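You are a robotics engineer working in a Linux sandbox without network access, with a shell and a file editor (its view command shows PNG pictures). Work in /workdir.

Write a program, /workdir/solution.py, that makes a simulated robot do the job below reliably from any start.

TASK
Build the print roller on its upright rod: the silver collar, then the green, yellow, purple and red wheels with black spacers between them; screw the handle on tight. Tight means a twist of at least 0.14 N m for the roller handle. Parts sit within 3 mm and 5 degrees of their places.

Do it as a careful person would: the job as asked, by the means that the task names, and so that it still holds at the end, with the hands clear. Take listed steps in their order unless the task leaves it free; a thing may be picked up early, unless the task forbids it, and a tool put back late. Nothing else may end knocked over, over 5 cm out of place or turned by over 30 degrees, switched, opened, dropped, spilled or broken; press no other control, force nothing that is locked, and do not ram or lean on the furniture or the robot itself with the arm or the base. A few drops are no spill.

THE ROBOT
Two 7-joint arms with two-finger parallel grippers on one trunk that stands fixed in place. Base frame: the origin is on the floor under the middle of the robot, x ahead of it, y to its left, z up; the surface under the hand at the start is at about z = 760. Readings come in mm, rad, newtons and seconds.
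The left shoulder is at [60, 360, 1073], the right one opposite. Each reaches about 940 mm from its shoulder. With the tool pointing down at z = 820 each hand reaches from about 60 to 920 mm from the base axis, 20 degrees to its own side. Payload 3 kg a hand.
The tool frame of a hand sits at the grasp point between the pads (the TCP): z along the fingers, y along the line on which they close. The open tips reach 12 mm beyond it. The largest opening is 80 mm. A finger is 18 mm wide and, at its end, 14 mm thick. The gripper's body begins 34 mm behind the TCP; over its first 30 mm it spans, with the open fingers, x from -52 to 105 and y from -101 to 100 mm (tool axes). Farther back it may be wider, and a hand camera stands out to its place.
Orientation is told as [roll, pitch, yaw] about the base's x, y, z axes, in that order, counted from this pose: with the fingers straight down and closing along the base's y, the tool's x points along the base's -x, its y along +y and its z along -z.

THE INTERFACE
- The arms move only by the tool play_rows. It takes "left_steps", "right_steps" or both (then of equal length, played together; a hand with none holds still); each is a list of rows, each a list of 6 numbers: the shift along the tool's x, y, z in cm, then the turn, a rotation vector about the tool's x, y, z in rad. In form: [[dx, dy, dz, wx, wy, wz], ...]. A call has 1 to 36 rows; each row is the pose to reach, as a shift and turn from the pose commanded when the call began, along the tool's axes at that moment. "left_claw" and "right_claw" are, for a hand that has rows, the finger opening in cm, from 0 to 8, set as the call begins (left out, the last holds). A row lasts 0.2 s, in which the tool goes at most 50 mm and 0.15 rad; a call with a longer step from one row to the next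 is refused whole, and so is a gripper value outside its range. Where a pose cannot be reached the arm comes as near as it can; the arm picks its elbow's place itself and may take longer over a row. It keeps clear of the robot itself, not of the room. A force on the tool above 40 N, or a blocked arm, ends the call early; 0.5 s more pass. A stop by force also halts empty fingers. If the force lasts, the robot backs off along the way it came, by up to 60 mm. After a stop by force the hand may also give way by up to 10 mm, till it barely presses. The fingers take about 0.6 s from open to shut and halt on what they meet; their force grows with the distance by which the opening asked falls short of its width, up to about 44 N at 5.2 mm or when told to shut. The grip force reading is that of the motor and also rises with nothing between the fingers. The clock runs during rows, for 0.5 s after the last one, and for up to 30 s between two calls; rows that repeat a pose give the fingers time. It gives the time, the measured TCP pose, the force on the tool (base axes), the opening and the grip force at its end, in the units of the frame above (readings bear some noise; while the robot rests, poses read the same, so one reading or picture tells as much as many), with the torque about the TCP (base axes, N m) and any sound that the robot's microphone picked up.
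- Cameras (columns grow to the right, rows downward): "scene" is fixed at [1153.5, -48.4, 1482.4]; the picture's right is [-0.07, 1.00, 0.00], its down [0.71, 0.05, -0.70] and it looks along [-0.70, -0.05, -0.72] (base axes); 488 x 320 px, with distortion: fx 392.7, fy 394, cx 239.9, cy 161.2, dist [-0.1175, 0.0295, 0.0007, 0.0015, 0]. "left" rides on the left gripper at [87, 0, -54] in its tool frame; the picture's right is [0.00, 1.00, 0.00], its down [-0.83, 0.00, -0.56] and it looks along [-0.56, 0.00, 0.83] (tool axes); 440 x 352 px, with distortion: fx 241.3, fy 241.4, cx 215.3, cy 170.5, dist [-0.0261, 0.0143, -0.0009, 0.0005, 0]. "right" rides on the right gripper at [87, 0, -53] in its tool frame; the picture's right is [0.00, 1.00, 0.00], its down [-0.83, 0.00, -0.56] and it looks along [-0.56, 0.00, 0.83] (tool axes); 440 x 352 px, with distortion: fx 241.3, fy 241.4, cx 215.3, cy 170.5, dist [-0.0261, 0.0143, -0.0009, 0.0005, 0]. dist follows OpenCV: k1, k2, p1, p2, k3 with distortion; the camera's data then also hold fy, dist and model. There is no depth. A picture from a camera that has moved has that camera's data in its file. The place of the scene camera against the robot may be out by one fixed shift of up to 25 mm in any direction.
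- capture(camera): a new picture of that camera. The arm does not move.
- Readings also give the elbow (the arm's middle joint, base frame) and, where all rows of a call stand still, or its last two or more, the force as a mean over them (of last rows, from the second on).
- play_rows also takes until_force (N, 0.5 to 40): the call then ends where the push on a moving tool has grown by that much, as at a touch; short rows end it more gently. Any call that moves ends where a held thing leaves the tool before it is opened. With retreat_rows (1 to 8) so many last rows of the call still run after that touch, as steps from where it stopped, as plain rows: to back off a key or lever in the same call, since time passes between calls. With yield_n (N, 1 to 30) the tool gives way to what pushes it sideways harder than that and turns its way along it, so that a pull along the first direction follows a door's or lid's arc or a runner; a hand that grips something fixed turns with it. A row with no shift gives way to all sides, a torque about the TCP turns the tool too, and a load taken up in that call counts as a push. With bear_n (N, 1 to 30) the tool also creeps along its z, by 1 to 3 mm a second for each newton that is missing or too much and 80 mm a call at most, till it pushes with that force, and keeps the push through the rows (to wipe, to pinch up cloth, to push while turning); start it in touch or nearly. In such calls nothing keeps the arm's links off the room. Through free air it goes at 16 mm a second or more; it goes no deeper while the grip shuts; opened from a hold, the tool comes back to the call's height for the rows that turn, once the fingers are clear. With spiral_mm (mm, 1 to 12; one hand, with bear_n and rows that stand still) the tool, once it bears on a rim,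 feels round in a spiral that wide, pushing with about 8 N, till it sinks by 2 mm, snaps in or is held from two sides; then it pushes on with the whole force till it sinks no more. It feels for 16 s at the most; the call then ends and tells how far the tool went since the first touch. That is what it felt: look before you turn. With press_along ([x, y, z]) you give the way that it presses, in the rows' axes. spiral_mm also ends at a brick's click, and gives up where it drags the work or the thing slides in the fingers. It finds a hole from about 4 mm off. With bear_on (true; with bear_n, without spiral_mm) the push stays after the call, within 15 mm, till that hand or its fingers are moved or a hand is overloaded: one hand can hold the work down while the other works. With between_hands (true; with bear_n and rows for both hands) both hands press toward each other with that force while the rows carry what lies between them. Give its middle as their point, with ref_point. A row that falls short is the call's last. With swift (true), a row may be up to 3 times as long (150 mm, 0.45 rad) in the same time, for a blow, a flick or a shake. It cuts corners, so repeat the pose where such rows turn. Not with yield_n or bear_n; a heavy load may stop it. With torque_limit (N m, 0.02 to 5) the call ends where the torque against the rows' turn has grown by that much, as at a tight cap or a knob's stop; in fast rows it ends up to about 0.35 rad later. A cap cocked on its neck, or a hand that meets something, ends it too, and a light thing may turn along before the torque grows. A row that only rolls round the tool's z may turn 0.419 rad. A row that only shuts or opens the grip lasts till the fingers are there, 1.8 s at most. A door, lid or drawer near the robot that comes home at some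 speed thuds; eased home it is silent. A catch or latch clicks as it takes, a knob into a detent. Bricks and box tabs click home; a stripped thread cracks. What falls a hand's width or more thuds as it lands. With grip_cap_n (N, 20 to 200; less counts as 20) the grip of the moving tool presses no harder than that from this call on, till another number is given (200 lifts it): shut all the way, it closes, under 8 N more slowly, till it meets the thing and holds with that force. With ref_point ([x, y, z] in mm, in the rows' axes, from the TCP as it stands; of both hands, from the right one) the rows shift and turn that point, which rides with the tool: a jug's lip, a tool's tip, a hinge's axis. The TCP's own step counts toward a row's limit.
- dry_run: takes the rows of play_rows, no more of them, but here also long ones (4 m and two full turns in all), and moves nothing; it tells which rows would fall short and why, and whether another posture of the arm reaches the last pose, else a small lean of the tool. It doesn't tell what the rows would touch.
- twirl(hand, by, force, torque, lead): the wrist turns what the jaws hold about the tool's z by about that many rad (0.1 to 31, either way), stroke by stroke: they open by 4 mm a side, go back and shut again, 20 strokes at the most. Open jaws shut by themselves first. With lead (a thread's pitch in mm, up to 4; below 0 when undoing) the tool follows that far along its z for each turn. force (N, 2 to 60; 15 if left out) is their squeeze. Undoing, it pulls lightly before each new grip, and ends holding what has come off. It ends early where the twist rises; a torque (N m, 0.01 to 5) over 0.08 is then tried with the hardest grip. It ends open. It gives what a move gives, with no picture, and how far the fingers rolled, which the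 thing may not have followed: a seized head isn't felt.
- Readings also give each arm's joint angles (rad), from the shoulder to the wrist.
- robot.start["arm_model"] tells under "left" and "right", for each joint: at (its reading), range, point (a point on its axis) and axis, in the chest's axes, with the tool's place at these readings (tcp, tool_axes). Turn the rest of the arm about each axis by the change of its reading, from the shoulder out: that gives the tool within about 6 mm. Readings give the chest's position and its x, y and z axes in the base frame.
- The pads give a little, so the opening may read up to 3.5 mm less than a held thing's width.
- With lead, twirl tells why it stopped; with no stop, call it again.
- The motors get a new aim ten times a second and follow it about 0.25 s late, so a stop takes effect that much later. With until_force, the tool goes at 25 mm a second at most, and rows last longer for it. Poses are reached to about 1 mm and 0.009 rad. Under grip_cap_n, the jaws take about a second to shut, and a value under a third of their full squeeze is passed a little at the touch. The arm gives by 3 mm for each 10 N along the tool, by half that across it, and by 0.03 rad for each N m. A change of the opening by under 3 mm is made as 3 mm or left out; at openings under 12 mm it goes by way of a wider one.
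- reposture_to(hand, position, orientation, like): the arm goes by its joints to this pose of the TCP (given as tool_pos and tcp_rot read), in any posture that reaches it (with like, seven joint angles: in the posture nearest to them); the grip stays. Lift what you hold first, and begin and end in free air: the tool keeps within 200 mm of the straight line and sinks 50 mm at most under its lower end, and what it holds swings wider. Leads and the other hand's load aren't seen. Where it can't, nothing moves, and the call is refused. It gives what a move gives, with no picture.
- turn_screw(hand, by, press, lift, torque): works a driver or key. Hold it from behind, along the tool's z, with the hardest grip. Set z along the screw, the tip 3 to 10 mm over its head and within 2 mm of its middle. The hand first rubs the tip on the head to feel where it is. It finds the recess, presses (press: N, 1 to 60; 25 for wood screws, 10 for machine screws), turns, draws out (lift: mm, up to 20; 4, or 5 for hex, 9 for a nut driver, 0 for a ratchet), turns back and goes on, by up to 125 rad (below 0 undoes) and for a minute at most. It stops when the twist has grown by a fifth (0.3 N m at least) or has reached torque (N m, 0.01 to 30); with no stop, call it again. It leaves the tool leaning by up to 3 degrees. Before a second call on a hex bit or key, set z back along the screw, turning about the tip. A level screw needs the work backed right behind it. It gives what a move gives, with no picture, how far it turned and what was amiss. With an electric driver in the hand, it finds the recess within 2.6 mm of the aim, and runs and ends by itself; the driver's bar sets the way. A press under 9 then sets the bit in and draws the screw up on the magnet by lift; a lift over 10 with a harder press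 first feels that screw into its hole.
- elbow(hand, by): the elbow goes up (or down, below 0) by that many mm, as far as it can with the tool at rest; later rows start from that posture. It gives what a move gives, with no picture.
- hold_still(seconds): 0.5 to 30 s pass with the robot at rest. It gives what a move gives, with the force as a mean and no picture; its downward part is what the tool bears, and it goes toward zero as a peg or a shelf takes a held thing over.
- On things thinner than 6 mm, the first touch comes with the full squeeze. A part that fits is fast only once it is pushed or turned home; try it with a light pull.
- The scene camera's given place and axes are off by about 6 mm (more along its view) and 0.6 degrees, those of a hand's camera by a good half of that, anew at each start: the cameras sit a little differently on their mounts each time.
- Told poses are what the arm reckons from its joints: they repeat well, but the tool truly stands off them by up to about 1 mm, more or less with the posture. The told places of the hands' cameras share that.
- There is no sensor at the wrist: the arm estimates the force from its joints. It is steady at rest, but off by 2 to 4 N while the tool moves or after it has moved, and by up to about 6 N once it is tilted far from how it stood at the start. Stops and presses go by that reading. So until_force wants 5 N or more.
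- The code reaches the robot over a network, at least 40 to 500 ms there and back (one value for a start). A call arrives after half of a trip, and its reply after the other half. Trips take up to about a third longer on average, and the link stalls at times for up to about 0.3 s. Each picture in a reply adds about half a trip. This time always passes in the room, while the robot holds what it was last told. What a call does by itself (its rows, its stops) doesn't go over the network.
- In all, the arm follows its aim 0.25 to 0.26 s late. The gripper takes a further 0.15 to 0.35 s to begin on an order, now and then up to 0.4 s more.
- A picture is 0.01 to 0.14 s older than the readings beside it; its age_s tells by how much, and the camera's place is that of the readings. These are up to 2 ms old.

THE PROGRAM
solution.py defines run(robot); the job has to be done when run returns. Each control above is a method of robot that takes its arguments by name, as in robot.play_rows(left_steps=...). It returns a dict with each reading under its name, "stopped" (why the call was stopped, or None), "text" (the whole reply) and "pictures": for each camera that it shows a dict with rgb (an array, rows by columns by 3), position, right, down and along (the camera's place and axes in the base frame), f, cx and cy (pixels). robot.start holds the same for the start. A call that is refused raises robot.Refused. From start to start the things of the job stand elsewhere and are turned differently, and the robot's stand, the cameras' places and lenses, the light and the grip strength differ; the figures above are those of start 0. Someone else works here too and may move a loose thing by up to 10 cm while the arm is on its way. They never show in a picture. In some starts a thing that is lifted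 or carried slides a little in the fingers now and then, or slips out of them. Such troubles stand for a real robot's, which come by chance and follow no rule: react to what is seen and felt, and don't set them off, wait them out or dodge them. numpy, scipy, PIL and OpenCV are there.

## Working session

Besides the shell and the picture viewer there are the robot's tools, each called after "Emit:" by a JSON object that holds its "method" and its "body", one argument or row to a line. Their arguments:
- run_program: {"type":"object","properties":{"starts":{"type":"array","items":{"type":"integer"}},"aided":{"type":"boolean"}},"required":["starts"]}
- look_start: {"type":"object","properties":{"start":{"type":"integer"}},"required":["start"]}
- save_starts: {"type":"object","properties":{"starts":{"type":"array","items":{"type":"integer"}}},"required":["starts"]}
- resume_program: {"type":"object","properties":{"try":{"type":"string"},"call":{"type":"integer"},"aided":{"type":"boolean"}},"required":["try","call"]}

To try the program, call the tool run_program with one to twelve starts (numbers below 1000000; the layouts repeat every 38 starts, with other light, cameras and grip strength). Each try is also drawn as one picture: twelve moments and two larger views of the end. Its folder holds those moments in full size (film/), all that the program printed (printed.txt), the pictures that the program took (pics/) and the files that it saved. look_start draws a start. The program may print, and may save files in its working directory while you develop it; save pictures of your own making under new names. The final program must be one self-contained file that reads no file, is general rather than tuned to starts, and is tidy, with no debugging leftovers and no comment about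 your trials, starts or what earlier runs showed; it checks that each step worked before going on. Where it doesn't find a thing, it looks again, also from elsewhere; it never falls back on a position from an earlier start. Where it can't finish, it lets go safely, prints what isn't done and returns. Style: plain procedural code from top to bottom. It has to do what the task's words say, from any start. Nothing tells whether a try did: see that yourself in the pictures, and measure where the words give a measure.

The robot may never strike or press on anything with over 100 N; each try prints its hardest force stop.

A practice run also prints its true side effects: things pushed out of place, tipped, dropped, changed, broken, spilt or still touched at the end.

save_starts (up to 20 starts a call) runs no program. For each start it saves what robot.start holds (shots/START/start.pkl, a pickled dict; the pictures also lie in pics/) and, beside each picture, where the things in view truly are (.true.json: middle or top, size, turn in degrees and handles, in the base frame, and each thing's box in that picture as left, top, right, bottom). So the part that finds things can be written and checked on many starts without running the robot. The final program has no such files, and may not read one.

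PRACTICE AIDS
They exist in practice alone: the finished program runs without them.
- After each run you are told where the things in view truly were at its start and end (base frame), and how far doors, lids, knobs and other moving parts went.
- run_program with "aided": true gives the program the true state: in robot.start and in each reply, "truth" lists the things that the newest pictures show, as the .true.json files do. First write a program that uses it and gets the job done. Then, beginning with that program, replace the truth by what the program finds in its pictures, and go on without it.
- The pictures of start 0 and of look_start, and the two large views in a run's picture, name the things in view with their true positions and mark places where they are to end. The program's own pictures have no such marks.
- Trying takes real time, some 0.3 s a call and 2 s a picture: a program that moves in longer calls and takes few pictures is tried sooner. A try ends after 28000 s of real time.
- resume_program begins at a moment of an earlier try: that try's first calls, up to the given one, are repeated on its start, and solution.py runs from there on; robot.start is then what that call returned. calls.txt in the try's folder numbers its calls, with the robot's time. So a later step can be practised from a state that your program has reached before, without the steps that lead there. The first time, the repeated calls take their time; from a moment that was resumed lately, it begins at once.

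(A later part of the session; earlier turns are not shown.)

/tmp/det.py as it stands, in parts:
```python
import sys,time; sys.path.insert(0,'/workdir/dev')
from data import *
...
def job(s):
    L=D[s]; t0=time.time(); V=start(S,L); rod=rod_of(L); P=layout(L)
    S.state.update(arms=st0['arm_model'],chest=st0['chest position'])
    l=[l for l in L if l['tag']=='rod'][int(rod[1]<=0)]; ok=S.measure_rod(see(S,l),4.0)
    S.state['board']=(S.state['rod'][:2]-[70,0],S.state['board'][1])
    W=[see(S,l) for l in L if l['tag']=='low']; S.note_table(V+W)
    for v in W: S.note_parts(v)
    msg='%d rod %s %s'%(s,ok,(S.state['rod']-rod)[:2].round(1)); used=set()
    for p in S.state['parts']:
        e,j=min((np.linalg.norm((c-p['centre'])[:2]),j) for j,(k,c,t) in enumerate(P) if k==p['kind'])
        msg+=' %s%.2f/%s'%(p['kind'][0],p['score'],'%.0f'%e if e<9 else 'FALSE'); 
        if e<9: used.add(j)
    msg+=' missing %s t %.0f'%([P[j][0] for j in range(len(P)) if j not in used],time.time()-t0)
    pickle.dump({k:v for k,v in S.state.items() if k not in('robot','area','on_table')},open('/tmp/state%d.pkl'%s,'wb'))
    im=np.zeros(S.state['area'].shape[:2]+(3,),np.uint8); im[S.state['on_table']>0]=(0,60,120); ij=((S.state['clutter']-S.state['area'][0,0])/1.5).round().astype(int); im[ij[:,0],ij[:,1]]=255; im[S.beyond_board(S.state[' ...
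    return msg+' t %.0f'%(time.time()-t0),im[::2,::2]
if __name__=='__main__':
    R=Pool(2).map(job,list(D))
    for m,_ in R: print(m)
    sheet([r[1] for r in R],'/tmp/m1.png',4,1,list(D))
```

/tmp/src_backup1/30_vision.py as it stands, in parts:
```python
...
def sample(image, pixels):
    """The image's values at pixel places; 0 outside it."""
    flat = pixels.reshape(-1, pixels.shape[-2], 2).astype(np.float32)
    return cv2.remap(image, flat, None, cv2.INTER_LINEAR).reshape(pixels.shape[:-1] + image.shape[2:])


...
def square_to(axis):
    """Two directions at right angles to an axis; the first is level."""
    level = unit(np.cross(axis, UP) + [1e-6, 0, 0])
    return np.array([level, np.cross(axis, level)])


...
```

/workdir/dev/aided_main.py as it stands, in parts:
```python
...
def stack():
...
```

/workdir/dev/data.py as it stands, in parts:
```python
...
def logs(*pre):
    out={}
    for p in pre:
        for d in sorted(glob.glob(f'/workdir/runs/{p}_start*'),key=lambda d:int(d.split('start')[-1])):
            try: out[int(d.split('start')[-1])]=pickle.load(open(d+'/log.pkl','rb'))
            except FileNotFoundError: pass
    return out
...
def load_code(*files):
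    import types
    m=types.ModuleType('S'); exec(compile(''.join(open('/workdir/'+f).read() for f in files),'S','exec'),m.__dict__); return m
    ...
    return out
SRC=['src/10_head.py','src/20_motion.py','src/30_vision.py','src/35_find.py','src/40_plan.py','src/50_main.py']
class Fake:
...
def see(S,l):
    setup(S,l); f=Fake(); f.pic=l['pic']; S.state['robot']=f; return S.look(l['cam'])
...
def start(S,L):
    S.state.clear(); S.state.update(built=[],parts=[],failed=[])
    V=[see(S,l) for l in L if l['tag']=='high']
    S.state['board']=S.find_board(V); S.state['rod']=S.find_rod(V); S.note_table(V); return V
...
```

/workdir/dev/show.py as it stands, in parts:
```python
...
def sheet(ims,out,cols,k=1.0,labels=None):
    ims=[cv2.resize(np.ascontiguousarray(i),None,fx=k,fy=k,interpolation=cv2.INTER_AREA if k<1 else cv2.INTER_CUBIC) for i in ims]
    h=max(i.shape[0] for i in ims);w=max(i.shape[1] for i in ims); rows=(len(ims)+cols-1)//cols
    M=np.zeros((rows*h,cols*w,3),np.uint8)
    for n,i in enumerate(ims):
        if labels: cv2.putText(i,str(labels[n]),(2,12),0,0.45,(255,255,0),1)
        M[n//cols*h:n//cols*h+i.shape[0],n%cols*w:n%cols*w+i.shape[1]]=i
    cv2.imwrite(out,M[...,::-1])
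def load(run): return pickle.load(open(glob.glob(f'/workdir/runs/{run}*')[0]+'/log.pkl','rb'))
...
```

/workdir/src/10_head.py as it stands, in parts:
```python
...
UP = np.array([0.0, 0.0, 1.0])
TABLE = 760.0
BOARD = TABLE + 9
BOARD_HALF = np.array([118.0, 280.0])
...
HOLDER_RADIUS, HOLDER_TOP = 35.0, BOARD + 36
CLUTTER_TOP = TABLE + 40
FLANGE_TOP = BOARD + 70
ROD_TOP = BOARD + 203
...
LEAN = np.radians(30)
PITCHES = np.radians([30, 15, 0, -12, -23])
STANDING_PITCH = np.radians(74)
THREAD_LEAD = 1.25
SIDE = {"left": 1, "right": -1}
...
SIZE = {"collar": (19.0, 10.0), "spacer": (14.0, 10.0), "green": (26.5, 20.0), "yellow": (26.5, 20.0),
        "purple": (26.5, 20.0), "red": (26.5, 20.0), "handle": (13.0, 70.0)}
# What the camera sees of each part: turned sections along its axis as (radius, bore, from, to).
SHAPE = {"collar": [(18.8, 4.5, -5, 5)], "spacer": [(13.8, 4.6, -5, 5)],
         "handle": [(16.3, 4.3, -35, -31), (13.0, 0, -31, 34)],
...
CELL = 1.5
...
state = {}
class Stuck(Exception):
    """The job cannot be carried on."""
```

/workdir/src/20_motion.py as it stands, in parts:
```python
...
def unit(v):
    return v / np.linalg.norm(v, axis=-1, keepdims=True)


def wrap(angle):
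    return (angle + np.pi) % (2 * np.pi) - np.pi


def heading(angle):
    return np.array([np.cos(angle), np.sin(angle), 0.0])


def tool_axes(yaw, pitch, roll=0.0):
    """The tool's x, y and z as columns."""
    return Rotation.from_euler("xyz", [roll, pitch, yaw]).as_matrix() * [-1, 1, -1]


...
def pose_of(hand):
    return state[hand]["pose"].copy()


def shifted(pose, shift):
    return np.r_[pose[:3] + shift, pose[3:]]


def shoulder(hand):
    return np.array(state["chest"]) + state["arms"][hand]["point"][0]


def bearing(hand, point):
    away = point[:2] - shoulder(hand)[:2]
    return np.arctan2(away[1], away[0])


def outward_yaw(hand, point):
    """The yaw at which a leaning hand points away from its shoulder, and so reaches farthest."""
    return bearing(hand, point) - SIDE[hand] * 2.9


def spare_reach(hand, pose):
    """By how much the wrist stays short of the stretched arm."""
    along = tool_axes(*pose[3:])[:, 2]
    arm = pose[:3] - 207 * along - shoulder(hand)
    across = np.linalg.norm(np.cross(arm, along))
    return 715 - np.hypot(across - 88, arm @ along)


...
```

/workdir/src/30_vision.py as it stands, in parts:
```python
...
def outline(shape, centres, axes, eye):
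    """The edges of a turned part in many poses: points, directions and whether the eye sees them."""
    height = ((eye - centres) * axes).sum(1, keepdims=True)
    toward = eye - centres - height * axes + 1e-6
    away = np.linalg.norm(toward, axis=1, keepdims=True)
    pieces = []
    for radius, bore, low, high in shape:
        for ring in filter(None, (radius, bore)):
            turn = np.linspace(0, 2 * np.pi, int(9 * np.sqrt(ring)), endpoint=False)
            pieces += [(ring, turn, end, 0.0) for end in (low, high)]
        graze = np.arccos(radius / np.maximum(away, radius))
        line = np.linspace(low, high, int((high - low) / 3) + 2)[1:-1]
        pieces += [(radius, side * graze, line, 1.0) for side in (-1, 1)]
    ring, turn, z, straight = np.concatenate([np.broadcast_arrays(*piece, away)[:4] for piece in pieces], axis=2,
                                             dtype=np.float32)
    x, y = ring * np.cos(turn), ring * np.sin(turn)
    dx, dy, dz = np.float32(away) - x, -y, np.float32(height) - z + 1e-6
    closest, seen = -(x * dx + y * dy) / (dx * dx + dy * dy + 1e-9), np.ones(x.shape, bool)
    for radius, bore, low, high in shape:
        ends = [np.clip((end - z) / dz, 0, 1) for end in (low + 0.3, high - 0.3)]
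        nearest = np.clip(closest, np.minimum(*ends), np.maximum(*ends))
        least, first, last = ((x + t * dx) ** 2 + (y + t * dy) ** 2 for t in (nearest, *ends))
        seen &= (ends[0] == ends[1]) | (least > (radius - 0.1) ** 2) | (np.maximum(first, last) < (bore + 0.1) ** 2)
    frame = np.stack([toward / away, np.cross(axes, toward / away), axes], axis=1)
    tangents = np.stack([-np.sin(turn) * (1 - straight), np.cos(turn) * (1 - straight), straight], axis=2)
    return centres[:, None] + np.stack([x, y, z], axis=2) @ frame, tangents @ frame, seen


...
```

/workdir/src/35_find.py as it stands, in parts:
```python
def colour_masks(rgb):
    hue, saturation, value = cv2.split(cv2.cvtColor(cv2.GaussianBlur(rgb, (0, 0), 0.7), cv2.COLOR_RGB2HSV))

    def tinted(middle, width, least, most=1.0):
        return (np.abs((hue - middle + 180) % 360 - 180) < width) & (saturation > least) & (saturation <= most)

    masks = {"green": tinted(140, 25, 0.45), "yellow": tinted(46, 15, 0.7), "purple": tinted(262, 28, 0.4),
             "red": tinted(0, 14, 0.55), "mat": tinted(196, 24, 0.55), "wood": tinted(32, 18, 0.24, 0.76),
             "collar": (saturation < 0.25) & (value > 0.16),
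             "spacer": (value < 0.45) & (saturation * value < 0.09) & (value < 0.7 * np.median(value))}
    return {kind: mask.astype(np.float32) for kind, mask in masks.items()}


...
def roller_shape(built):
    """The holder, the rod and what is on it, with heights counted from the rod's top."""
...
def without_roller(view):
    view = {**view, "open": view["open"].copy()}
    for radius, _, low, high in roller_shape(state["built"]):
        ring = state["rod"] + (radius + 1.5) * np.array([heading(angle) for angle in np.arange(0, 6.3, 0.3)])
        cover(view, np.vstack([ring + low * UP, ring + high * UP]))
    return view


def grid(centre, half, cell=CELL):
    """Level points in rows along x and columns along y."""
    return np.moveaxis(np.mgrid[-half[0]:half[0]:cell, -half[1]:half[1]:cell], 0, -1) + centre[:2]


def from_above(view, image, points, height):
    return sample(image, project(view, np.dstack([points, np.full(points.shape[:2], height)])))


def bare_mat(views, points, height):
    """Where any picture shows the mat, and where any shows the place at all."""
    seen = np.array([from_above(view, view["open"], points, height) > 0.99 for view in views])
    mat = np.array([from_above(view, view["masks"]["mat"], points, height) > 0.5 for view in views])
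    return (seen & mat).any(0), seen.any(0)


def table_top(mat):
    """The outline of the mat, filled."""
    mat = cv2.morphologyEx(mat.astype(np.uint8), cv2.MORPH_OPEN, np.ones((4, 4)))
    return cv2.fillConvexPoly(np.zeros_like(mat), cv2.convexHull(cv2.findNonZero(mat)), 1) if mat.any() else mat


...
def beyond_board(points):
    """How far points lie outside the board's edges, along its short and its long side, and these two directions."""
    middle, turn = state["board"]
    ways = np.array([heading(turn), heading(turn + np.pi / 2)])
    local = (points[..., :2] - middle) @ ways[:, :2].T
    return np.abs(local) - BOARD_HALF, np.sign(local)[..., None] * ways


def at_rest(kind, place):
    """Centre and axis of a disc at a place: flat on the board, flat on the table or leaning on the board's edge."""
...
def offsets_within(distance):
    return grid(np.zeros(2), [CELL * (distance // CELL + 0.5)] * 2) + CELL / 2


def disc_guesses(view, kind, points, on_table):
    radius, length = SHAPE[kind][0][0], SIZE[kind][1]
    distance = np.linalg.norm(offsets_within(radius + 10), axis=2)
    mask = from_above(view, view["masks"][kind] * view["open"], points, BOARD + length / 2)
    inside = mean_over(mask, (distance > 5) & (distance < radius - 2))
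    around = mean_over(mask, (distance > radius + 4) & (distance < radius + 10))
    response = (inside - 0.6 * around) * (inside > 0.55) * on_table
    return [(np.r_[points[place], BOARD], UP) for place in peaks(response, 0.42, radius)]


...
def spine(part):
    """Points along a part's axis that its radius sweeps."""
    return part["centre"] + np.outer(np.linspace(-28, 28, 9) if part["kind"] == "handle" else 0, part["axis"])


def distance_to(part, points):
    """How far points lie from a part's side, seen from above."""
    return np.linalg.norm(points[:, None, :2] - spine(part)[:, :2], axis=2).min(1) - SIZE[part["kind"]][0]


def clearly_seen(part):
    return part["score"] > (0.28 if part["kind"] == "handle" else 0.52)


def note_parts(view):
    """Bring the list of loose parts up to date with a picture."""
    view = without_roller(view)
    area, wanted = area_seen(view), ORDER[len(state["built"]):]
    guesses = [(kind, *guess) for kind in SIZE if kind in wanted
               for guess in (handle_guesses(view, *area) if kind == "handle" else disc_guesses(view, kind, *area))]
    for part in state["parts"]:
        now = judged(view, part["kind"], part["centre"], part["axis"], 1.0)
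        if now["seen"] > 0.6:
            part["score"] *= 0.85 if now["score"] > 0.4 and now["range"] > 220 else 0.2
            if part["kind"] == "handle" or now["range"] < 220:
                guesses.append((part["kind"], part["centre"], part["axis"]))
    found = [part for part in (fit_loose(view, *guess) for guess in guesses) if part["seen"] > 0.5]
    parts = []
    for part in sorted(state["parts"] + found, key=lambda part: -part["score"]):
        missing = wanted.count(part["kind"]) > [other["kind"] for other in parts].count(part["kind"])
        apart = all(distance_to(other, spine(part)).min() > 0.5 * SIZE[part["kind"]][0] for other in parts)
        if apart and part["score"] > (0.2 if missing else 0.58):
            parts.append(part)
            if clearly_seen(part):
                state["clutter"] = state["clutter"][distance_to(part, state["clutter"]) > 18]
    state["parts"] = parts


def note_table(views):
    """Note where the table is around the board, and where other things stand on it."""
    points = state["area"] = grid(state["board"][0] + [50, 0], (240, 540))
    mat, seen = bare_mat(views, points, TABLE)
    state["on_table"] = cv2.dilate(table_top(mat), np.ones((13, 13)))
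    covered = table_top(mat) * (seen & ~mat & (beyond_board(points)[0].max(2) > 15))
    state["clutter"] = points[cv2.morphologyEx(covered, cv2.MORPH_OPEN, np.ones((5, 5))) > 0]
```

```bash
cd /workdir; cp -r src dev/src_018; cat > src/40_plan.py <<'E'


# ---------------------------------------------------------------- planning grips

def box_points(x, y, z, spacing=7.0):
    lines = np.meshgrid(*[np.linspace(a, b, int((b - a) / spacing) + 2) for a, b in (x, y, z)], indexing="ij")
    on_face = np.any([np.isin(line, span) for line, span in zip(lines, (x, y, z))], axis=0)
    return np.stack([line[on_face] for line in lines], axis=1)


def finger_points(low, high):
    """The room that both fingers sweep between two openings, in the tool's frame."""
    one = np.vstack([box_points((-9, 9), (low / 2, high / 2 + 14), (-5, 12), 5),
                     box_points((-10, 10), (low / 2 + 6, high / 2 + 21), (-16, -12), 5),
                     box_points((-11, 11), (low / 2 + 8, high / 2 + 27), (-34, -24), 5)])
    return np.vstack([one, one * [1, -1, 1]])


BODY = np.vstack([box_points((-21, 21), (-102, 102), (-70, -34), 10),
                  box_points((-31, 31), (-102, 102), (-125, -75), 12),
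                  box_points((-52, -28), (-16, 16), (-78, -41)),
                  box_points((73, 106), (-15, 15), (-83, -48)),
                  box_points((25, 75), (-5, 5), (-92, -70))])
# Balls (x, y, z, radius) that fill the arm: behind the hand in the tool's frame, and about the wrist
# with x along the forearm and y toward the side on which its housing stands out.
NECK_BALLS = np.array([(0, y, -135, 34) for y in (-62, 62)] + [(0, 0, z, 50) for z in range(-135, -280, -25)])
WRIST_BALLS = np.array([(0, -25, 0, 55), (0, 5, 0, 53), (0, 35, 0, 53), (0, 62, 0, 52), (0, 85, 0, 50),
                        (-40, 85, 0, 46), (-80, 85, 0, 42), (-120, 80, 0, 40), (-160, 70, 0, 42), (-200, 40, 0, 50),
                        (-240, 0, 0, 60)])


def arm_balls(hand, pose):
    """Balls that hold the wrist and the forearm at a pose, wherever the arm is likely to put its elbow."""
    axes = tool_axes(*pose[3:])
    along, flange = axes[:, 2], pose[:3] - 207 * axes[:, 2]
    ahead = heading(bearing(hand, flange))
    balls = [np.c_[pose[:3] + NECK_BALLS[:, :3] @ axes.T, NECK_BALLS[:, 3]]]
    for swing in (-0.45, 0.0, 0.45):
        forearm = ahead
        for _ in range(2):
            side = unit(np.cross(along, forearm + 0.3 * ahead))
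            wrist = flange - 88 * np.cross(side, along)
            span, arm = np.linalg.norm(wrist - shoulder(hand)), unit(wrist - shoulder(hand))
            bend = 0.21 + np.arccos(min(1.0, (span ** 2 + 393 ** 2 - 327 ** 2) / (2 * span * 393)))
            forearm = np.cos(bend) * arm + np.sin(bend) * ([np.sin(swing), np.cos(swing)] @ square_to(arm))
        balls += [np.c_[wrist + WRIST_BALLS[:, :2] @ [forearm, SIDE[hand] * side], WRIST_BALLS[:, 3]],
                  np.r_[(wrist + flange) / 2, 55]]
    return np.vstack(balls)


def extent(part):
    """How far a part reaches below, and above, its middle."""
    radius, length = SIZE[part["kind"]]
    upright = min(1.0, abs(part["axis"][2]))
    return length / 2 * upright + radius * np.sqrt(1 - upright ** 2)


def width_of(kind, axis):
    """What the fingers span of a part whose axis is given in the tool's frame."""
    return SIZE[kind][1] if abs(axis[1]) > 0.7 else 2 * SIZE[kind][0]


def room_around(point, without, built, clutter=True):
    """Everything near a point, as layers: (height, map of the level distance to what is that high)."""
    corner = np.round(point[:2]) - 400
    heights = np.float32(np.where(beyond_board(grid(corner + 400, (400, 400), 1))[0].max(2) < 0, BOARD, TABLE))
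    posts = [(state["rod"], radius + 2 * (ROD_TOP + high > HOLDER_TOP), ROD_TOP + high)
             for radius, _, _, high in roller_shape(built)]
    posts += [(place, 1, CLUTTER_TOP) for place in state["clutter"] if clutter]
    posts += [(place, SIZE[part["kind"]][0] + 3 * (part["kind"] == "handle"), part["centre"][2] + extent(part) + 1)
              for part in state["parts"] if part is not without for place in spine(part)]
    for place, radius, top in sorted(posts, key=lambda post: post[2]):
        cv2.circle(heights, np.round(place[1::-1] - corner[::-1]).astype(int), round(radius),
                   BOARD + 5 * np.ceil((top - BOARD - 1.5) / 5), -1)
    return corner, [(top, cv2.distanceTransform((heights < top).astype(np.uint8), cv2.DIST_L2, 5))
                    for top in np.unique(heights)]


def distances(room, points):
    """For each layer: its height, and how far the points lie beside it and above it."""
    corner, layers = room
    i, j = np.clip(np.round(points[:, :2] - corner).astype(int), 0, 799).T
    return [(top, distance[i, j] - 1, points[:, 2] - top) for top, distance in layers]


def free_radius(room, points):
    """The least level distance of the points from what stands on the board or the table."""
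    return min(beside.min() for top, beside, _ in distances(room, points) if top > BOARD)


def clearance(room, hand, pose, fingers):
    """The least distance of hand and arm from the things about; the finger tips may skim table and board."""
    axes, balls = tool_axes(*pose[3:]), arm_balls(hand, pose)
    gaps = [np.maximum(beside, above * (skim if top <= BOARD else 1)).min()
            for points, skim in ((fingers, 12), (BODY, 1.5))
            for top, beside, above in distances(room, pose[:3] + points @ axes.T)]
    gaps += [(np.hypot(beside, np.maximum(above, 0)) - balls[:, 3]).min() - 3
             for _, beside, above in distances(room, balls)]
    return min(gaps)


def pad_contact(part, pose):
    """The length of the part's axis that lies between the pads."""
    length = SIZE[part["kind"]][1]
    line = part["centre"] + np.linspace(-0.45, 0.45, 40)[:, None] * length * part["axis"]
    x, _, z = ((line - pose[:3]) @ tool_axes(*pose[3:])).T
    return 0.9 * length * np.mean((np.abs(x) < 8.5) & (z > -5) & (z < 11.5))


def upright_pitch(axis):
    """The pitch at which a held part stands upright, from its axis in the tool's frame; pi if there is none."""
    return np.arctan2(axis[0], -axis[2]) if abs(axis[1]) < 0.7 else np.pi


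def ready_for_rod(axis):
    return abs(upright_pitch(axis) - LEAN) < 0.25


def tip_depth(pitch):
    return 12 * np.cos(pitch) + 9 * abs(np.sin(pitch))


def grip_poses(part):
    """Poses in which the pads lie on opposite sides of a part."""
    centre, axis = part["centre"], part["axis"]
    if part["kind"] == "handle" and axis[2] < 0.9:
        toward_tip = np.arctan2(-axis[1], -axis[0])
        ways = [(toward_tip, STANDING_PITCH - np.arccos(axis[2]), along) for along in (12, 20)]
        ways += [(toward_tip + quarter * np.pi / 2, pitch, along) for quarter in range(4) for pitch in PITCHES
                 for along in ([0] if quarter % 2 else [-12, 0, 12])]
        return [np.r_[centre[:2] + along * axis[:2], level + tip_depth(pitch), yaw, pitch]
                for yaw, pitch, along in ways for level in {centre[2] - 11, max(centre[2] - 11, BOARD + 1.5)}]
    lowest = max(centre[2] - 9, centre[2] - extent(part) + 1.2, TABLE + 1.2)
    if part["kind"] == "handle":
        lowest = centre[2] + 8
    return [np.r_[centre[:2] + aside * heading(yaw)[:2], level + tip_depth(pitch), yaw, pitch]
            for yaw in YAWS if abs(heading(yaw + np.pi / 2) @ axis) < 0.25
            for pitch in PITCHES for level in {lowest, max(lowest, BOARD + 1.2)}
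            for aside in ([0] if axis[2] > 0.99 else [-4, 0, 4])]


def reachable_yaw(hand, pose):
    """The pose with its yaw counted the way round that suits the wrist, or None if the arm cannot take it."""
    middle = bearing(hand, pose) - SIDE[hand] * 0.8
    pose = np.r_[pose[:3], middle + wrap(pose[3] - middle), pose[4]]
    return pose if abs(pose[3] - middle) < 2.5 and spare_reach(hand, pose) > 8 else None


def ease(hand, pose):
    """How well a pose suits an arm; where it already hovers counts for it, where it has failed against it."""
    def near(other, distance, angle):
        return np.linalg.norm(other[:2] - pose[:2]) < distance and np.abs(other[3:] - pose[3:]).max() < angle

    failures = sum(other == hand and near(tried, 10, 0.25) for other, tried in state["failed"])
    return (min(spare_reach(hand, pose), 60) / 15 + np.tanh(SIDE[hand] * pose[1] / 80)
            - abs(pose[3] - outward_yaw(hand, pose)) + 3 * near(pose_of(hand), 15, 0.2) - 10 * failures)


def grip_merit(pose, part):
    """How well a grip suits the part and what is to follow."""
    axis = part["axis"] @ tool_axes(*pose[3:])
    onward = 8 - 12 * abs(upright_pitch(axis) - LEAN) if ready_for_rod(axis) else 0.0
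    if part["kind"] == "handle" and abs(upright_pitch(axis) - STANDING_PITCH) < 0.01:
        onward = 12 - abs((pose[:3] - part["centre"]) @ part["axis"] - 12) / 3
    return onward + min(pad_contact(part, pose), 8) - 12 * min(abs(axis[1]), 0.4)


def ranked(poses, merit):
    """The poses that either arm can take, as (merit, hand, pose), the best first."""
    choices = [(hand, reachable_yaw(hand, pose)) for pose in poses for hand in SIDE]
    choices = [(merit(pose) + ease(hand, pose), hand, pose) for hand, pose in choices if pose is not None]
    return sorted(choices, key=lambda choice: -choice[0])


def clear_merit(clear):
    return 6 * np.log(np.clip(clear, 0.1, 14))


def plan_grip(part, room):
    """The best way to take a part: a dict, or None."""
    poses, best = [pose for pose in grip_poses(part) if pad_contact(part, pose) > 3.5], None
    for merit, hand, pose in ranked(poses, lambda pose: grip_merit(pose, part)):
        if best and merit + clear_merit(14) + 4 < best["score"]:
            break
        width = width_of(part["kind"], part["axis"] @ tool_axes(*pose[3:]))
        for opening in {min(80, width + 20), width + 10}:
            clear = clearance(room, hand, pose, finger_points(width, opening))
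            score = merit + clear_merit(clear) + (opening - width) / 5
            if clear > 1.5 and (best is None or score > best["score"]):
                best = {"part": part, "hand": hand, "pose": pose, "opening": opening, "clear": clear, "score": score}
    return best


def drag_ends(part, room):
    """Level places a short way off to which a part can slide, the most open first."""
    ends = []
    for shift in [length * heading(yaw) for length in (45, 80) for yaw in YAWS[::2]]:
        centre, axis = part["centre"] + shift, part["axis"]
        if part["kind"] != "handle":
            centre, axis = at_rest(part["kind"], centre)
        moved = {**part, "centre": centre, "axis": axis}
        path = np.vstack([spine(moved) - back * shift for back in np.linspace(0, 0.8, 9)])
        slides = centre[2] < part["centre"][2] + 1 and abs(extent(moved) - SIZE[part["kind"]][1] / 2) < 0.1
        if (slides or part["kind"] == "handle") and free_radius(room, path) > SIZE[part["kind"]][0] + 3:
            openness = min(free_radius(room, spine(moved)), 70) + 0.3 * np.linalg.norm((centre - state["rod"])[:2])
            ends.append((openness - 0.2 * np.linalg.norm(shift), moved))
    return [moved for _, moved in sorted(ends, key=lambda end: -end[0]) if well_on_table(moved["centre"])]


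def plan_drag(part, room):
    """The best way to drag a part, with the edge of the shut fingers on its top, to where it can be gripped."""
    top = part["centre"] + extent(part) * UP
    if part["kind"] != "handle":
        top = part["centre"] + part["axis"] * (SIZE[part["kind"]][1] / 2 + np.array([16, 16, 0]))
    poses = [np.r_[top - tool_axes(yaw, pitch) @ [-9, 0, 12], yaw, pitch] for yaw in YAWS for pitch in DRAG_PITCHES]
    shut, apart, starts = finger_points(0, 0), finger_points(40, 40), []
    for merit, hand, pose in ranked(poses, lambda pose: 0.0):
        clear = min(clearance(room, hand, pose, shut), clearance(room, hand, shifted(pose, HOVER * UP), apart))
        if clear > 3:
            starts.append((merit, hand, pose, clear))
    for moved in drag_ends(part, room)[:8] if starts else []:
        shift, plans = moved["centre"] - part["centre"], []
        for merit, hand, pose, clear in starts:
            later = [shifted(pose, shift * [along, along, 1]) for along in (0.3, 0.6, 1.0)]
            clear = min(clear, *(clearance(room, hand, step, shut) for step in later))
            if clear > 3 and spare_reach(hand, later[-1]) > 8:
                plans.append({"part": part, "hand": hand, "pose": pose, "opening": 40, "clear": clear,
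                              "score": merit + clear_merit(clear), "drag": shift * [1, 1, 0]})
        if plans and plan_grip(moved, room):
            return max(plans, key=lambda plan: plan["score"])
    return None


def sideways_yaw(hand, point):
    """The yaw at which a nearly level hand points across the table, as its wrist allows."""
    return bearing(hand, point) + SIDE[hand] * 2.3


def plan_rest(hand, held, pitch):
    """The pose in which a held part rests on the freest spot of the board; a lying handle points at the shoulder."""
    (middle, turn), kind = state["board"], held["kind"]
    room = room_around(middle, None, state["built"])
    axis, width = tool_axes(0, pitch) @ held["axis"], width_of(kind, held["axis"])
    height, fingers, choices = BOARD + extent({"kind": kind, "axis": axis}), finger_points(width, width + 20), []
    for x, y in grid(np.zeros(2), BOARD_HALF - 50, 20).reshape(-1, 2):
        spot = np.r_[middle, height] + x * heading(turn) + y * heading(turn + np.pi / 2)
        yaw = sideways_yaw(hand, spot) if pitch > 1 else outward_yaw(hand, spot)
        if axis[2] < 0.7:
            yaw = bearing(hand, spot) - SIDE[hand] * 0.3 - np.arctan2(-axis[1], -axis[0])
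        pose = np.r_[spot - tool_axes(yaw, pitch) @ held["offset"], yaw, pitch]
        pose = pose if pitch > 1 else reachable_yaw(hand, pose)
        free = free_radius(room, spot[None])
        if pose is not None and free > max(SIZE[kind][0], SIZE[kind][1] / 2) + 10 and spare_reach(hand, pose) > 15:
            clear = clearance(room, hand, shifted(pose, 5 * UP), fingers)
            handy = -0.15 * abs(spot[1] - SIDE[hand] * 200) - 0.1 * abs(x)
            choices.append((min(free, 130) + 8 * min(clear, 15) + handy, pose))
    if not choices:
        raise Stuck("there is no free spot on the board")
    return max(choices, key=lambda choice: choice[0])[1]
E
python3 - <<'E'
import re
def sub(f,a,b):
    t=open(f).read(); assert t.count(a)==1,(f,a,t.count(a)); open(f,'w').write(t.replace(a,b))
sub('src/10_head.py',"PITCHES = np.radians([30, 15, 0, -12, -23])\n","HOVER = 45.0\nYAWS = np.radians(np.arange(-180, 180, 8))\nPITCHES = np.radians([40, 30, 15, 0, -12, -23])\nDRAG_PITCHES = np.radians([15, 30, 42])\n")
sub('src/10_head.py','[(13.8, 4.6, -5, 5)]','[(13.7, 4.6, -5, 5)]')
sub('src/30_vision.py',"""            turn = np.linspace(0, 2 * np.pi, int(9 * np.sqrt(ring)), endpoint=False)
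""","""            turn = np.linspace(0, 2 * np.pi, max(least_count, int(9 * np.sqrt(ring))), endpoint=False)
""")
sub('src/30_vision.py',"""    pieces = []
""","""    pieces, least_count = [], 40 * (np.hypot(away, height).mean() < 125)
""")
open('src/35_find.py','a').write('''

def well_on_table(point):
    """Whether there is table all round a point."""
    ring = point[:2] + 60 * np.array([heading(angle)[:2] for angle in YAWS])
    return bool(sample(state["on_table"], (ring - state["area"][0, 0])[None, :, ::-1] / CELL).all())
''')
E
cat > /tmp/pl.py <<'E'
import sys,time; sys.path.insert(0,'/workdir/dev')
from data import *
import cv2; cv2.setNumThreads(1)
from multiprocessing import Pool
S=load_code(*SRC)
def d(g): return 'NONE' if not g else '%s%.0f/y%.0f/c%.0f%s'%(g['hand'][0],np.degrees(g['pose'][4]),np.degrees(g['pose'][3]),g['clear'],' drag %s'%g['drag'][:2].round() if 'drag' in g else '')
def job(s):
    S.state.clear(); S.state.update(pickle.load(open('/tmp/state%d.pkl'%s,'rb'))); msg='%d'%s; t0=time.time(); O=S.ORDER
    R=lambda p,b,c=True:S.room_around(p['centre'],p,b,c)
    for part in [p for p in S.state['parts'] if p['kind']!='handle']:
        later=S.plan_grip(part,R(part,O[:len(O)-1-O[::-1].index(part['kind'])]))
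        if later is None or later['clear']<4: msg+=' [%s later %s now %s noclutter %s %s]'%(part['kind'],d(later),d(S.plan_grip(part,R(part,[]))),d(S.plan_grip(part,R(part,[],False))),d(S.plan_drag(part,R(part,[]))))
    for kind in O:
        G=[g for g in (S.plan_grip(p,R(p,S.state['built'])) for p in S.state['parts'] if p['kind']==kind) if g]
        g=max(G,key=lambda g:g['score']) if G else None
        if g: S.state['parts']=[p for p in S.state['parts'] if p is not g['part']]
        if not g or g['clear']<8 or abs(g['pose'][4]-S.LEAN)>0.01: msg+=' %s:%s'%(kind[0],d(g))
        S.state['built'].append(kind)
    return msg+' t%.0f'%(time.time()-t0)
if __name__=='__main__':
    for m in Pool(2).map(job,sorted(int(re.findall(r'\d+',f)[-1]) for f in glob.glob('/tmp/state*.pkl'))): print(m)
E
sed -i "s/if k not in('robot','area','on_table')},open('\/tmp\/state/if k!='robot'},open('\/tmp\/state/" /tmp/det.py; cp /tmp/det.py /tmp/pl.py dev/; time python3 /tmp/det.py | cut -c1-170; time python3 /tmp/pl.py
```

```text
1 rod True [ 0.6 -0.4] g0.87/1 r0.82/2 s0.80/1 s0.79/2 y0.77/1 p0.75/2 s0.74/2 c0.73/1 h0.44/2 missing [] t 9 t 9
2 rod True [ 0.9 -0.1] g0.87/2 r0.84/0 c0.81/1 s0.80/2 s0.79/1 p0.76/2 y0.73/2 s0.65/2 h0.53/1 missing [] t 9 t 9
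3 rod True [-0.   0.2] g0.86/1 r0.82/1 y0.75/2 c0.74/2 s0.73/1 s0.70/1 p0.70/1 s0.67/2 h0.35/2 missing [] t 9 t 9
9 rod True [ 0.7 -0.2] g0.86/1 c0.84/1 r0.81/1 s0.78/1 y0.73/1 p0.71/2 s0.71/2 s0.69/2 h0.54/1 missing [] t 9 t 9
0 rod True [0.6 0. ] g0.87/2 r0.85/2 s0.80/2 c0.79/2 p0.75/2 s0.73/0 s0.68/2 y0.63/3 h0.45/1 missing [] t 9 t 9
4 rod True [-0.6  0.5] g0.87/2 r0.81/2 s0.77/3 s0.77/1 s0.76/3 c0.74/1 p0.74/3 y0.73/0 h0.55/1 missing [] t 8 t 8
6 rod True [-0.5  0.7] g0.86/1 r0.80/2 s0.77/0 p0.74/1 s0.72/2 s0.71/1 y0.70/1 c0.69/2 h0.50/0 missing [] t 9 t 9
7 rod True [ 0.2 -0.2] g0.87/2 r0.81/1 s0.79/2 c0.74/1 p0.73/2 y0.72/1 s0.70/1 s0.70/2 h0.57/1 missing [] t 8 t 8
10 rod True [ 0.2 -0.4] g0.87/0 r0.83/1 c0.79/1 y0.76/2 s0.76/2 p0.75/1 s0.75/2 s0.70/1 h0.58/2 missing [] t 8 t 8
12 rod True [ 0.2 -0.4] g0.87/0 r0.81/0 c0.77/1 s0.77/1 y0.76/1 p0.74/0 s0.73/1 s0.72/1 h0.51/2 missing [] t 8 t 8
14 rod True [ 0.2 -0.9] g0.86/1 r0.82/0 c0.74/1 p0.74/1 y0.72/1 s0.71/2 s0.66/1 s0.62/0 h0.39/1 missing [] t 9 t 9
16 rod True [ 0.6 -1.3] g0.87/1 r0.83/1 s0.77/1 s0.76/1 p0.75/1 y0.75/2 c0.71/1 s0.67/1 h0.57/1 missing [] t 8 t 8
18 rod True [0.6 0.6] g0.87/1 r0.83/1 y0.79/2 s0.75/2 c0.72/1 p0.72/2 s0.70/2 s0.70/1 h0.29/3 missing [] t 8 t 8
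19 rod True [-0.3  0.8] g0.88/2 r0.82/2 c0.81/2 s0.80/3 p0.76/3 y0.76/1 s0.75/3 s0.71/2 h0.50/1 missing [] t 8 t 8
22 rod True [0.  0.6] g0.86/2 r0.80/2 c0.76/2 y0.74/1 p0.72/2 s0.66/2 s0.66/2 s0.58/2 h0.58/3 missing [] t 9 t 9
24 rod True [0.2 0.1] g0.86/2 r0.82/4 c0.78/1 s0.77/3 p0.74/3 y0.74/0 s0.74/2 s0.72/3 h0.42/1 missing [] t 8 t 8
0 s:l0/y-4/c14 s:r0/y172/c10 h:r-22/y174/c3 t7
1 h:r-21/y80/c34 t7
2 s:r0/y76/c8 h:r15/y63/c31 t9
3 p:r0/y132/c15 r:r30/y140/c4 h:r-12/y57/c25 t6
4 h:r40/y115/c7 t8
6 h:r40/y140/c23 t7
7 h:r40/y164/c23 t6
9 [spacer later NONE now NONE noclutter NONE NONE] c:r0/y188/c14 s:NONE h:l-17/y-104/c34 t19
10 s:r0/y92/c14 h:l-20/y-86/c8 t7
12 h:r-19/y187/c43 t8
14 [spacer later NONE now NONE noclutter NONE NONE] s:NONE h:r-21/y31/c35 t16
16 r:l-23/y-92/c8 h:l-19/y-96/c26 t9
18 [spacer later r15/y180/c3 now r15/y180/c5 noclutter r15/y180/c5 r15/y172/c12 drag [ 49. -63.]] y:l15/y-92/c14 p:r40/y196/c12 s:r15/y180/c3 h:r-19/y2/c33 t10
19 [spacer later l0/y-164/c3 now l15/y-156/c9 noclutter l15/y-156/c12 l15/y-172/c6 drag [19. 78.]] y:l15/y-116/c14 p:r30/y204/c5 s:l0/y-164/c3 h:r-21/y156/c34 t14
22 [spacer later NONE now NONE noclutter r-23/y156/c4 NONE] s:NONE h:r-21/y140/c4 t17
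24 h:l-23/y-66/c13 t9
real	1m8.853s
user	2m14.338s
sys	0m1.036s

real	1m30.754s
user	2m34.545s
sys	0m3.748s
```

```bash
cd /workdir; sed -i 's/for quarter in range(4) for pitch in PITCHES$/for quarter in range(4) for pitch in PITCHES[1:]/' src/40_plan.py; cat > /tmp/dr.py <<'E'
import sys,time; sys.path.insert(0,'/workdir/dev')
from data import *
import cv2
S=load_code(*SRC); ims=[]
for s in (9,14,22,18,19):
    S.state.clear(); S.state.update(pickle.load(open('/tmp/state%d.pkl'%s,'rb')))
    part=max(S.state['parts'],key=lambda p:p['centre'][0]*(p['kind']=='spacer'))
    for cl in (True,False):
        room=S.room_around(part['centre'],part,[],cl)
        top = part["centre"] + part["axis"] * (5 + np.array([16, 16, 0]))
        poses = [np.r_[top - S.tool_axes(yaw, pitch) @ [-9, 0, 12], yaw, pitch] for yaw in S.YAWS for pitch in S.DRAG_PITCHES]
        shut,apart=S.finger_points(0,0),S.finger_points(40,40)
        C=sorted([(round(float(S.clearance(room,h,p,shut))),round(float(S.clearance(room,h,S.shifted(p,45*S.UP),apart))),h[0],*np.degrees(p[3:]).round().astype(int).tolist(),int(S.spare_reach(h,p))) for m,h,p in S.ranked(poses,lambda p:0)],reverse=True)
        print(s,cl,(part['centre']-S.state['rod']).round()[:2],C[:5]); print('   ends',[(m['centre']-part['centre'])[:2].round().tolist() for m in S.drag_ends(part,room)[:6]])
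        if cl:
            im=np.zeros((800,800),np.uint8)
            for t,d in room[1]: im[d==0]=min(255,(t-760)*3+30)
            cv2.circle(im,(400,400),14,255,1); ims.append(cv2.cvtColor(im[250:600,225:575],cv2.COLOR_GRAY2RGB))
sheet(ims,'/tmp/a.png',3,1,[9,14,22,18,19])
E
python3 /tmp/dr.py
```

```text
9 True [53. -3.] [(0, 14, 'l', 36, 30, 21), (0, 10, 'l', 28, 30, 9), (0, 9, 'r', -52, 30, 13), (0, 9, 'l', 44, 30, 34), (0, 7, 'l', 52, 30, 47)]
   ends [[11.0, 44.0], [17.0, -42.0], [19.0, 78.0], [22.0, 39.0]]
9 False [53. -3.] [(8, 8, 'l', 52, 42, 29), (8, 7, 'l', 68, 42, 67), (8, 6, 'l', 60, 42, 48), (7, 11, 'l', 44, 42, 10), (7, 8, 'r', -60, 42, 19)]
   ends [[80.0, -6.0], [78.0, 17.0], [75.0, -27.0], [71.0, 38.0], [65.0, -47.0], [58.0, 56.0]]
14 True [52. 55.] [(4, 22, 'l', 76, 30, 55), (2, 17, 'l', 68, 30, 41), (1, 8, 'l', 60, 30, 28), (1, 6, 'l', 52, 30, 14), (0, 22, 'l', 76, 42, 49)]
   ends [[19.0, 78.0], [22.0, 39.0], [17.0, -42.0]]
14 False [52. 55.] [(21, 23, 'l', 76, 30, 55), (17, 17, 'l', 68, 30, 41), (13, 29, 'l', 60, 42, 11), (13, 28, 'l', 68, 42, 30), (13, 26, 'l', 76, 42, 49)]
   ends [[58.0, 56.0], [40.0, 69.0], [71.0, 38.0], [78.0, 17.0], [32.0, 31.0], [40.0, 21.0]]
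22 True [ 51. -49.] [(1, 18, 'r', -68, 30, 75), (1, 9, 'r', -60, 30, 62), (1, 4, 'r', -44, 30, 35), (1, 3, 'r', -36, 30, 22), (1, 2, 'r', -28, 30, 10)]
   ends [[17.0, -42.0], [30.0, -74.0], [22.0, 39.0], [19.0, 78.0]]
22 False [ 51. -49.] [(18, 28, 'r', -44, 42, 11), (18, 18, 'r', -68, 30, 75), (13, 26, 'r', -52, 42, 30), (13, 26, 'r', -60, 42, 49), (13, 26, 'r', -68, 42, 68)]
   ends [[49.0, -63.0], [65.0, -47.0], [75.0, -27.0], [80.0, -6.0], [42.0, -15.0], [78.0, 17.0]]
18 True [  57. -154.] [(21, 26, 'r', -84, 15, 89), (19, 30, 'r', -84, 30, 83), (19, 25, 'r', -76, 15, 83), (18, 27, 'r', -76, 30, 70), (17, 33, 'r', -4, 15, 41)]
   ends [[49.0, -63.0], [65.0, -47.0], [30.0, -74.0], [36.0, -26.0], [28.0, -35.0], [8.0, -80.0]]
18 False [  57. -154.] [(28, 32, 'r', -12, 15, 43), (27, 31, 'r', -52, 15, 64), (26, 31, 'r', -20, 15, 46), (26, 31, 'r', -28, 15, 50), (26, 31, 'r', -36, 30, 8)]
   ends [[49.0, -63.0], [65.0, -47.0], [30.0, -74.0], [36.0, -26.0], [75.0, -27.0], [42.0, -15.0]]
19 True [54. 92.] [(8, 13, 'l', -164, 15, 62), (8, 9, 'l', 44, 15, 12), (7, 21, 'l', -148, 15, 53), (7, 21, 'l', -156, 15, 58), (7, 10, 'l', 52, 15, 18)]
   ends [[19.0, 78.0], [11.0, 44.0], [58.0, 56.0], [40.0, 69.0], [22.0, 39.0], [32.0, 31.0]]
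19 False [54. 92.] [(24, 31, 'l', 60, 30, 12), (20, 31, 'l', 68, 30, 26), (19, 31, 'l', 68, 42, 18), (18, 23, 'l', -156, 15, 58), (13, 21, 'l', -148, 15, 53)]
   ends [[40.0, 69.0], [58.0, 56.0], [19.0, 78.0], [71.0, 38.0], [32.0, 31.0], [78.0, 17.0]]
```

View /tmp/a.png

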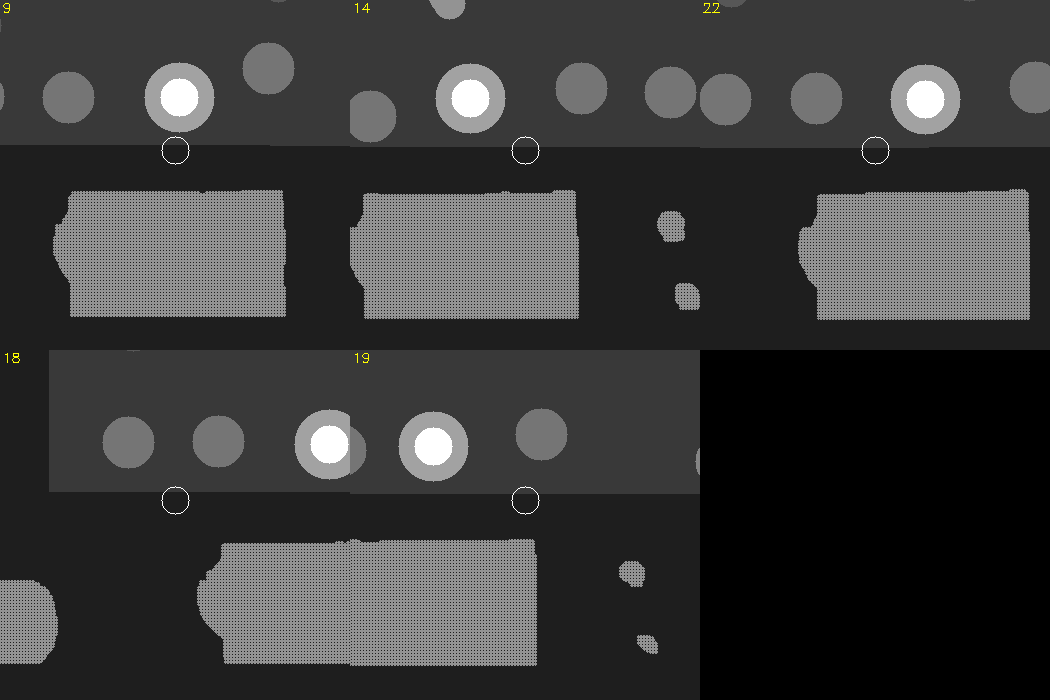

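```bash
cd /workdir; cat > /tmp/cl.py <<'E'
import sys,time; sys.path.insert(0,'/workdir/dev')
from data import *
import cv2
S=load_code(*SRC); D=logs('016','017'); ims=[]; lab=[]
for s in (9,22,18,6):
    L=D[s]; V=start(S,L); W=[see(S,l) for l in L if l['tag']=='low']
    pts=S.grid(S.state['rod'][:2]+[130,0],(110,260),1.5)
    R=[];O=[]
    for v in V+W:
        R.append(S.from_above(v,v['rgb'],pts,760)); O.append(S.from_above(v,v['open'],pts,760)>0.99)
    R=np.array(R);O=np.array(O)
    mean=(R*O[...,None]).sum(0)/np.maximum(O.sum(0),1)[...,None]
    ims+=[(np.clip(x,0,1)*255).astype(np.uint8) for x in (R[0],R[1],mean)]; lab+=[s,'',str(O.sum(0)[40:100].min())]
sheet(ims,'/tmp/a.png',3,1,lab)
E
python3 /tmp/cl.py
```

```text
(no output)
```

View /tmp/a.png

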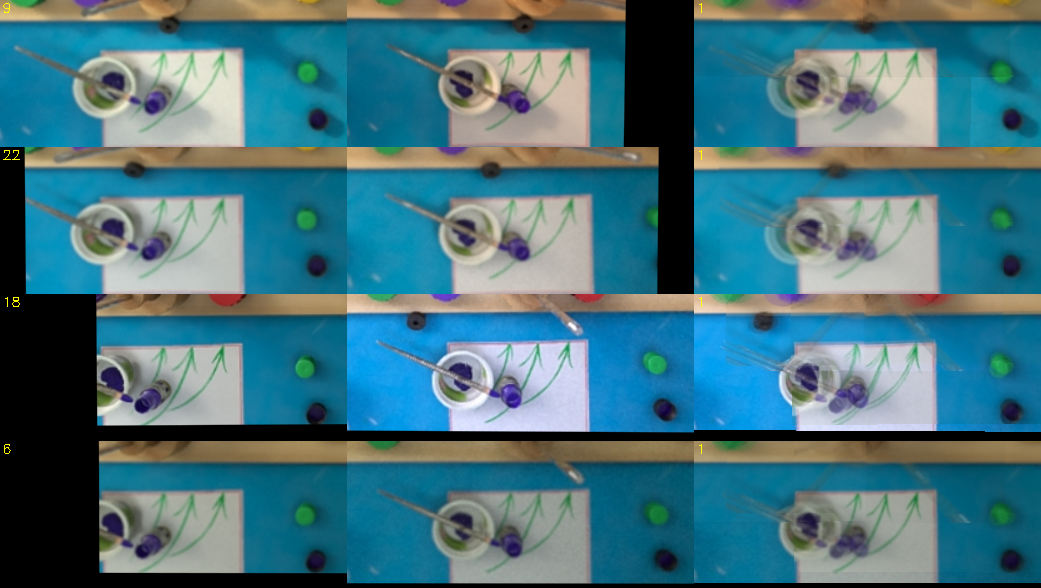

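```bash
cd /workdir; python3 - <<'E'
def sub(f,a,b):
    t=open(f).read(); assert t.count(a)==1,(f,a,t.count(a)); open(f,'w').write(t.replace(a,b))
f='src/35_find.py'; t=open(f).read(); i=t.index('def note_table'); 
t=t[:i]+'''def standing_things(view, off_board):
    """Where on the table a picture shows something other than the mat or a plain sheet of paper."""
    seen, mat, white = (from_above(view, mask, state["area"], TABLE)
                        for mask in (view["open"], view["masks"]["mat"], view["masks"]["paper"]))
    covered = np.uint8(off_board & (seen > 0.99) & (mat < 0.5))
    solid = cv2.morphologyEx(covered * (white < 0.5), cv2.MORPH_OPEN, disc(6))
    sheet = cv2.morphologyEx(covered * (1 - cv2.dilate(solid, disc(24))), cv2.MORPH_OPEN, np.ones((15, 15)))
    things = cv2.morphologyEx(covered * (1 - cv2.dilate(sheet, disc(3))), cv2.MORPH_OPEN, np.ones((2, 2)))
    return np.dstack([seen > 0.99, cv2.dilate(things, disc(3))]).astype(np.float32)


def note_table(views):
    """Note where the table is around the board, and how high the other things on it may stand."""
    points = state["area"] = grid(state["board"][0] + [50, 0], (240, 540))
    table = table_top(bare_mat(views, points, TABLE)[0])
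    state["on_table"] = cv2.dilate(table, disc(10))
    off_board = (cv2.erode(table, disc(10)) > 0) & (beyond_board(points)[0].max(2) > 15)
    shown = [(view["eye"], standing_things(without_roller(view), off_board)) for view in views]
    state["clutter"] = np.full(table.shape, TABLE, np.float32)
    for height in np.arange(TABLE + 5, CLUTTER_TOP, 5):
        seen, filled = sum(on_area(image, eye[:2] + (points - eye[:2]) * (eye[2] - TABLE) / (eye[2] - height))
                           for eye, image in shown).transpose(2, 0, 1)
        state["clutter"][off_board & (seen > 0.5) & (filled > seen - 0.5)] = height + 5


def well_on_table(point):
    """Whether there is table all round a point."""
    return on_area(state["on_table"], point[:2] + 60 * np.array([[heading(angle)[:2] for angle in YAWS]])).all()
'''
open(f,'w').write(t)
sub(f,'''def disc_guesses(''','''def disc(radius):
    return np.uint8(np.linalg.norm(offsets_within(radius), axis=2) <= radius)


def on_area(image, points):
    """The values at level points of a map of the work area."""
    return sample(image, (points - state["area"][0, 0])[..., ::-1] / CELL)


def disc_guesses(''')
sub(f,'''            if clearly_seen(part):
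                state["clutter"] = state["clutter"][distance_to(part, state["clutter"]) > 18]
''','''            if clearly_seen(part):
                near = distance_to(part, state["area"].reshape(-1, 2)) < 18
                state["clutter"][near.reshape(state["clutter"].shape)] = TABLE
''')
sub(f,'''"collar": (saturation < 0.25) & (value > 0.16),''','''"collar": (saturation < 0.25) & (value > 0.16),
             "paper": (saturation < 0.25) & (value > 0.55 * np.median(value)),''') if '"collar": (saturation' in open(f).read() else sub('src/30_vision.py','''"collar": (saturation < 0.25) & (value > 0.16),''','''"collar": (saturation < 0.25) & (value > 0.16),
             "paper": (saturation < 0.25) & (value > 0.55 * np.median(value)),''')
f='src/40_plan.py'
sub(f,'''def room_around(point, without, built, clutter=True):''','''def room_around(point, without, built, clutter=True):''')
sub(f,'''    heights = np.float32(np.where(beyond_board(grid(corner + 400, (400, 400), 1))[0].max(2) < 0, BOARD, TABLE))
''','''    points = grid(corner + 400, (400, 400), 1)
    heights = np.maximum(np.where(beyond_board(points)[0].max(2) < 0, BOARD, TABLE),
                         clutter * 10 * np.ceil(on_area(state["clutter"], points) / 10 - 0.01)).astype(np.float32)
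''')
sub(f,'''    posts += [(place, 1, CLUTTER_TOP) for place in state["clutter"] if clutter]
''','')
sub('src/10_head.py','CLUTTER_TOP = TABLE + 40','CLUTTER_TOP = TABLE + 50')
t=open('/tmp/det.py').read()
a=t.index("    im=np.zeros("); b=t.index("    return msg")
t=t[:a]+"    im=cv2.applyColorMap(((S.state['clutter']-760)*5).astype(np.uint8),cv2.COLORMAP_JET)[...,::-1].copy(); im[S.state['on_table']==0]=0; im[S.beyond_board(S.state['area'])[0].max(2)<0]=(150,110,60)\n"+t[b:]
t=t.replace("sheet([r[1] for r in R],'/tmp/m1.png',4,1,list(D))","sheet([r[1] for r in R],'/tmp/m1.png',4,1,list(D))")
open('/tmp/det.py','w').write(t)
E
python3 /tmp/det.py | grep -v "missing \[\]"
```

```text
(no output)
```

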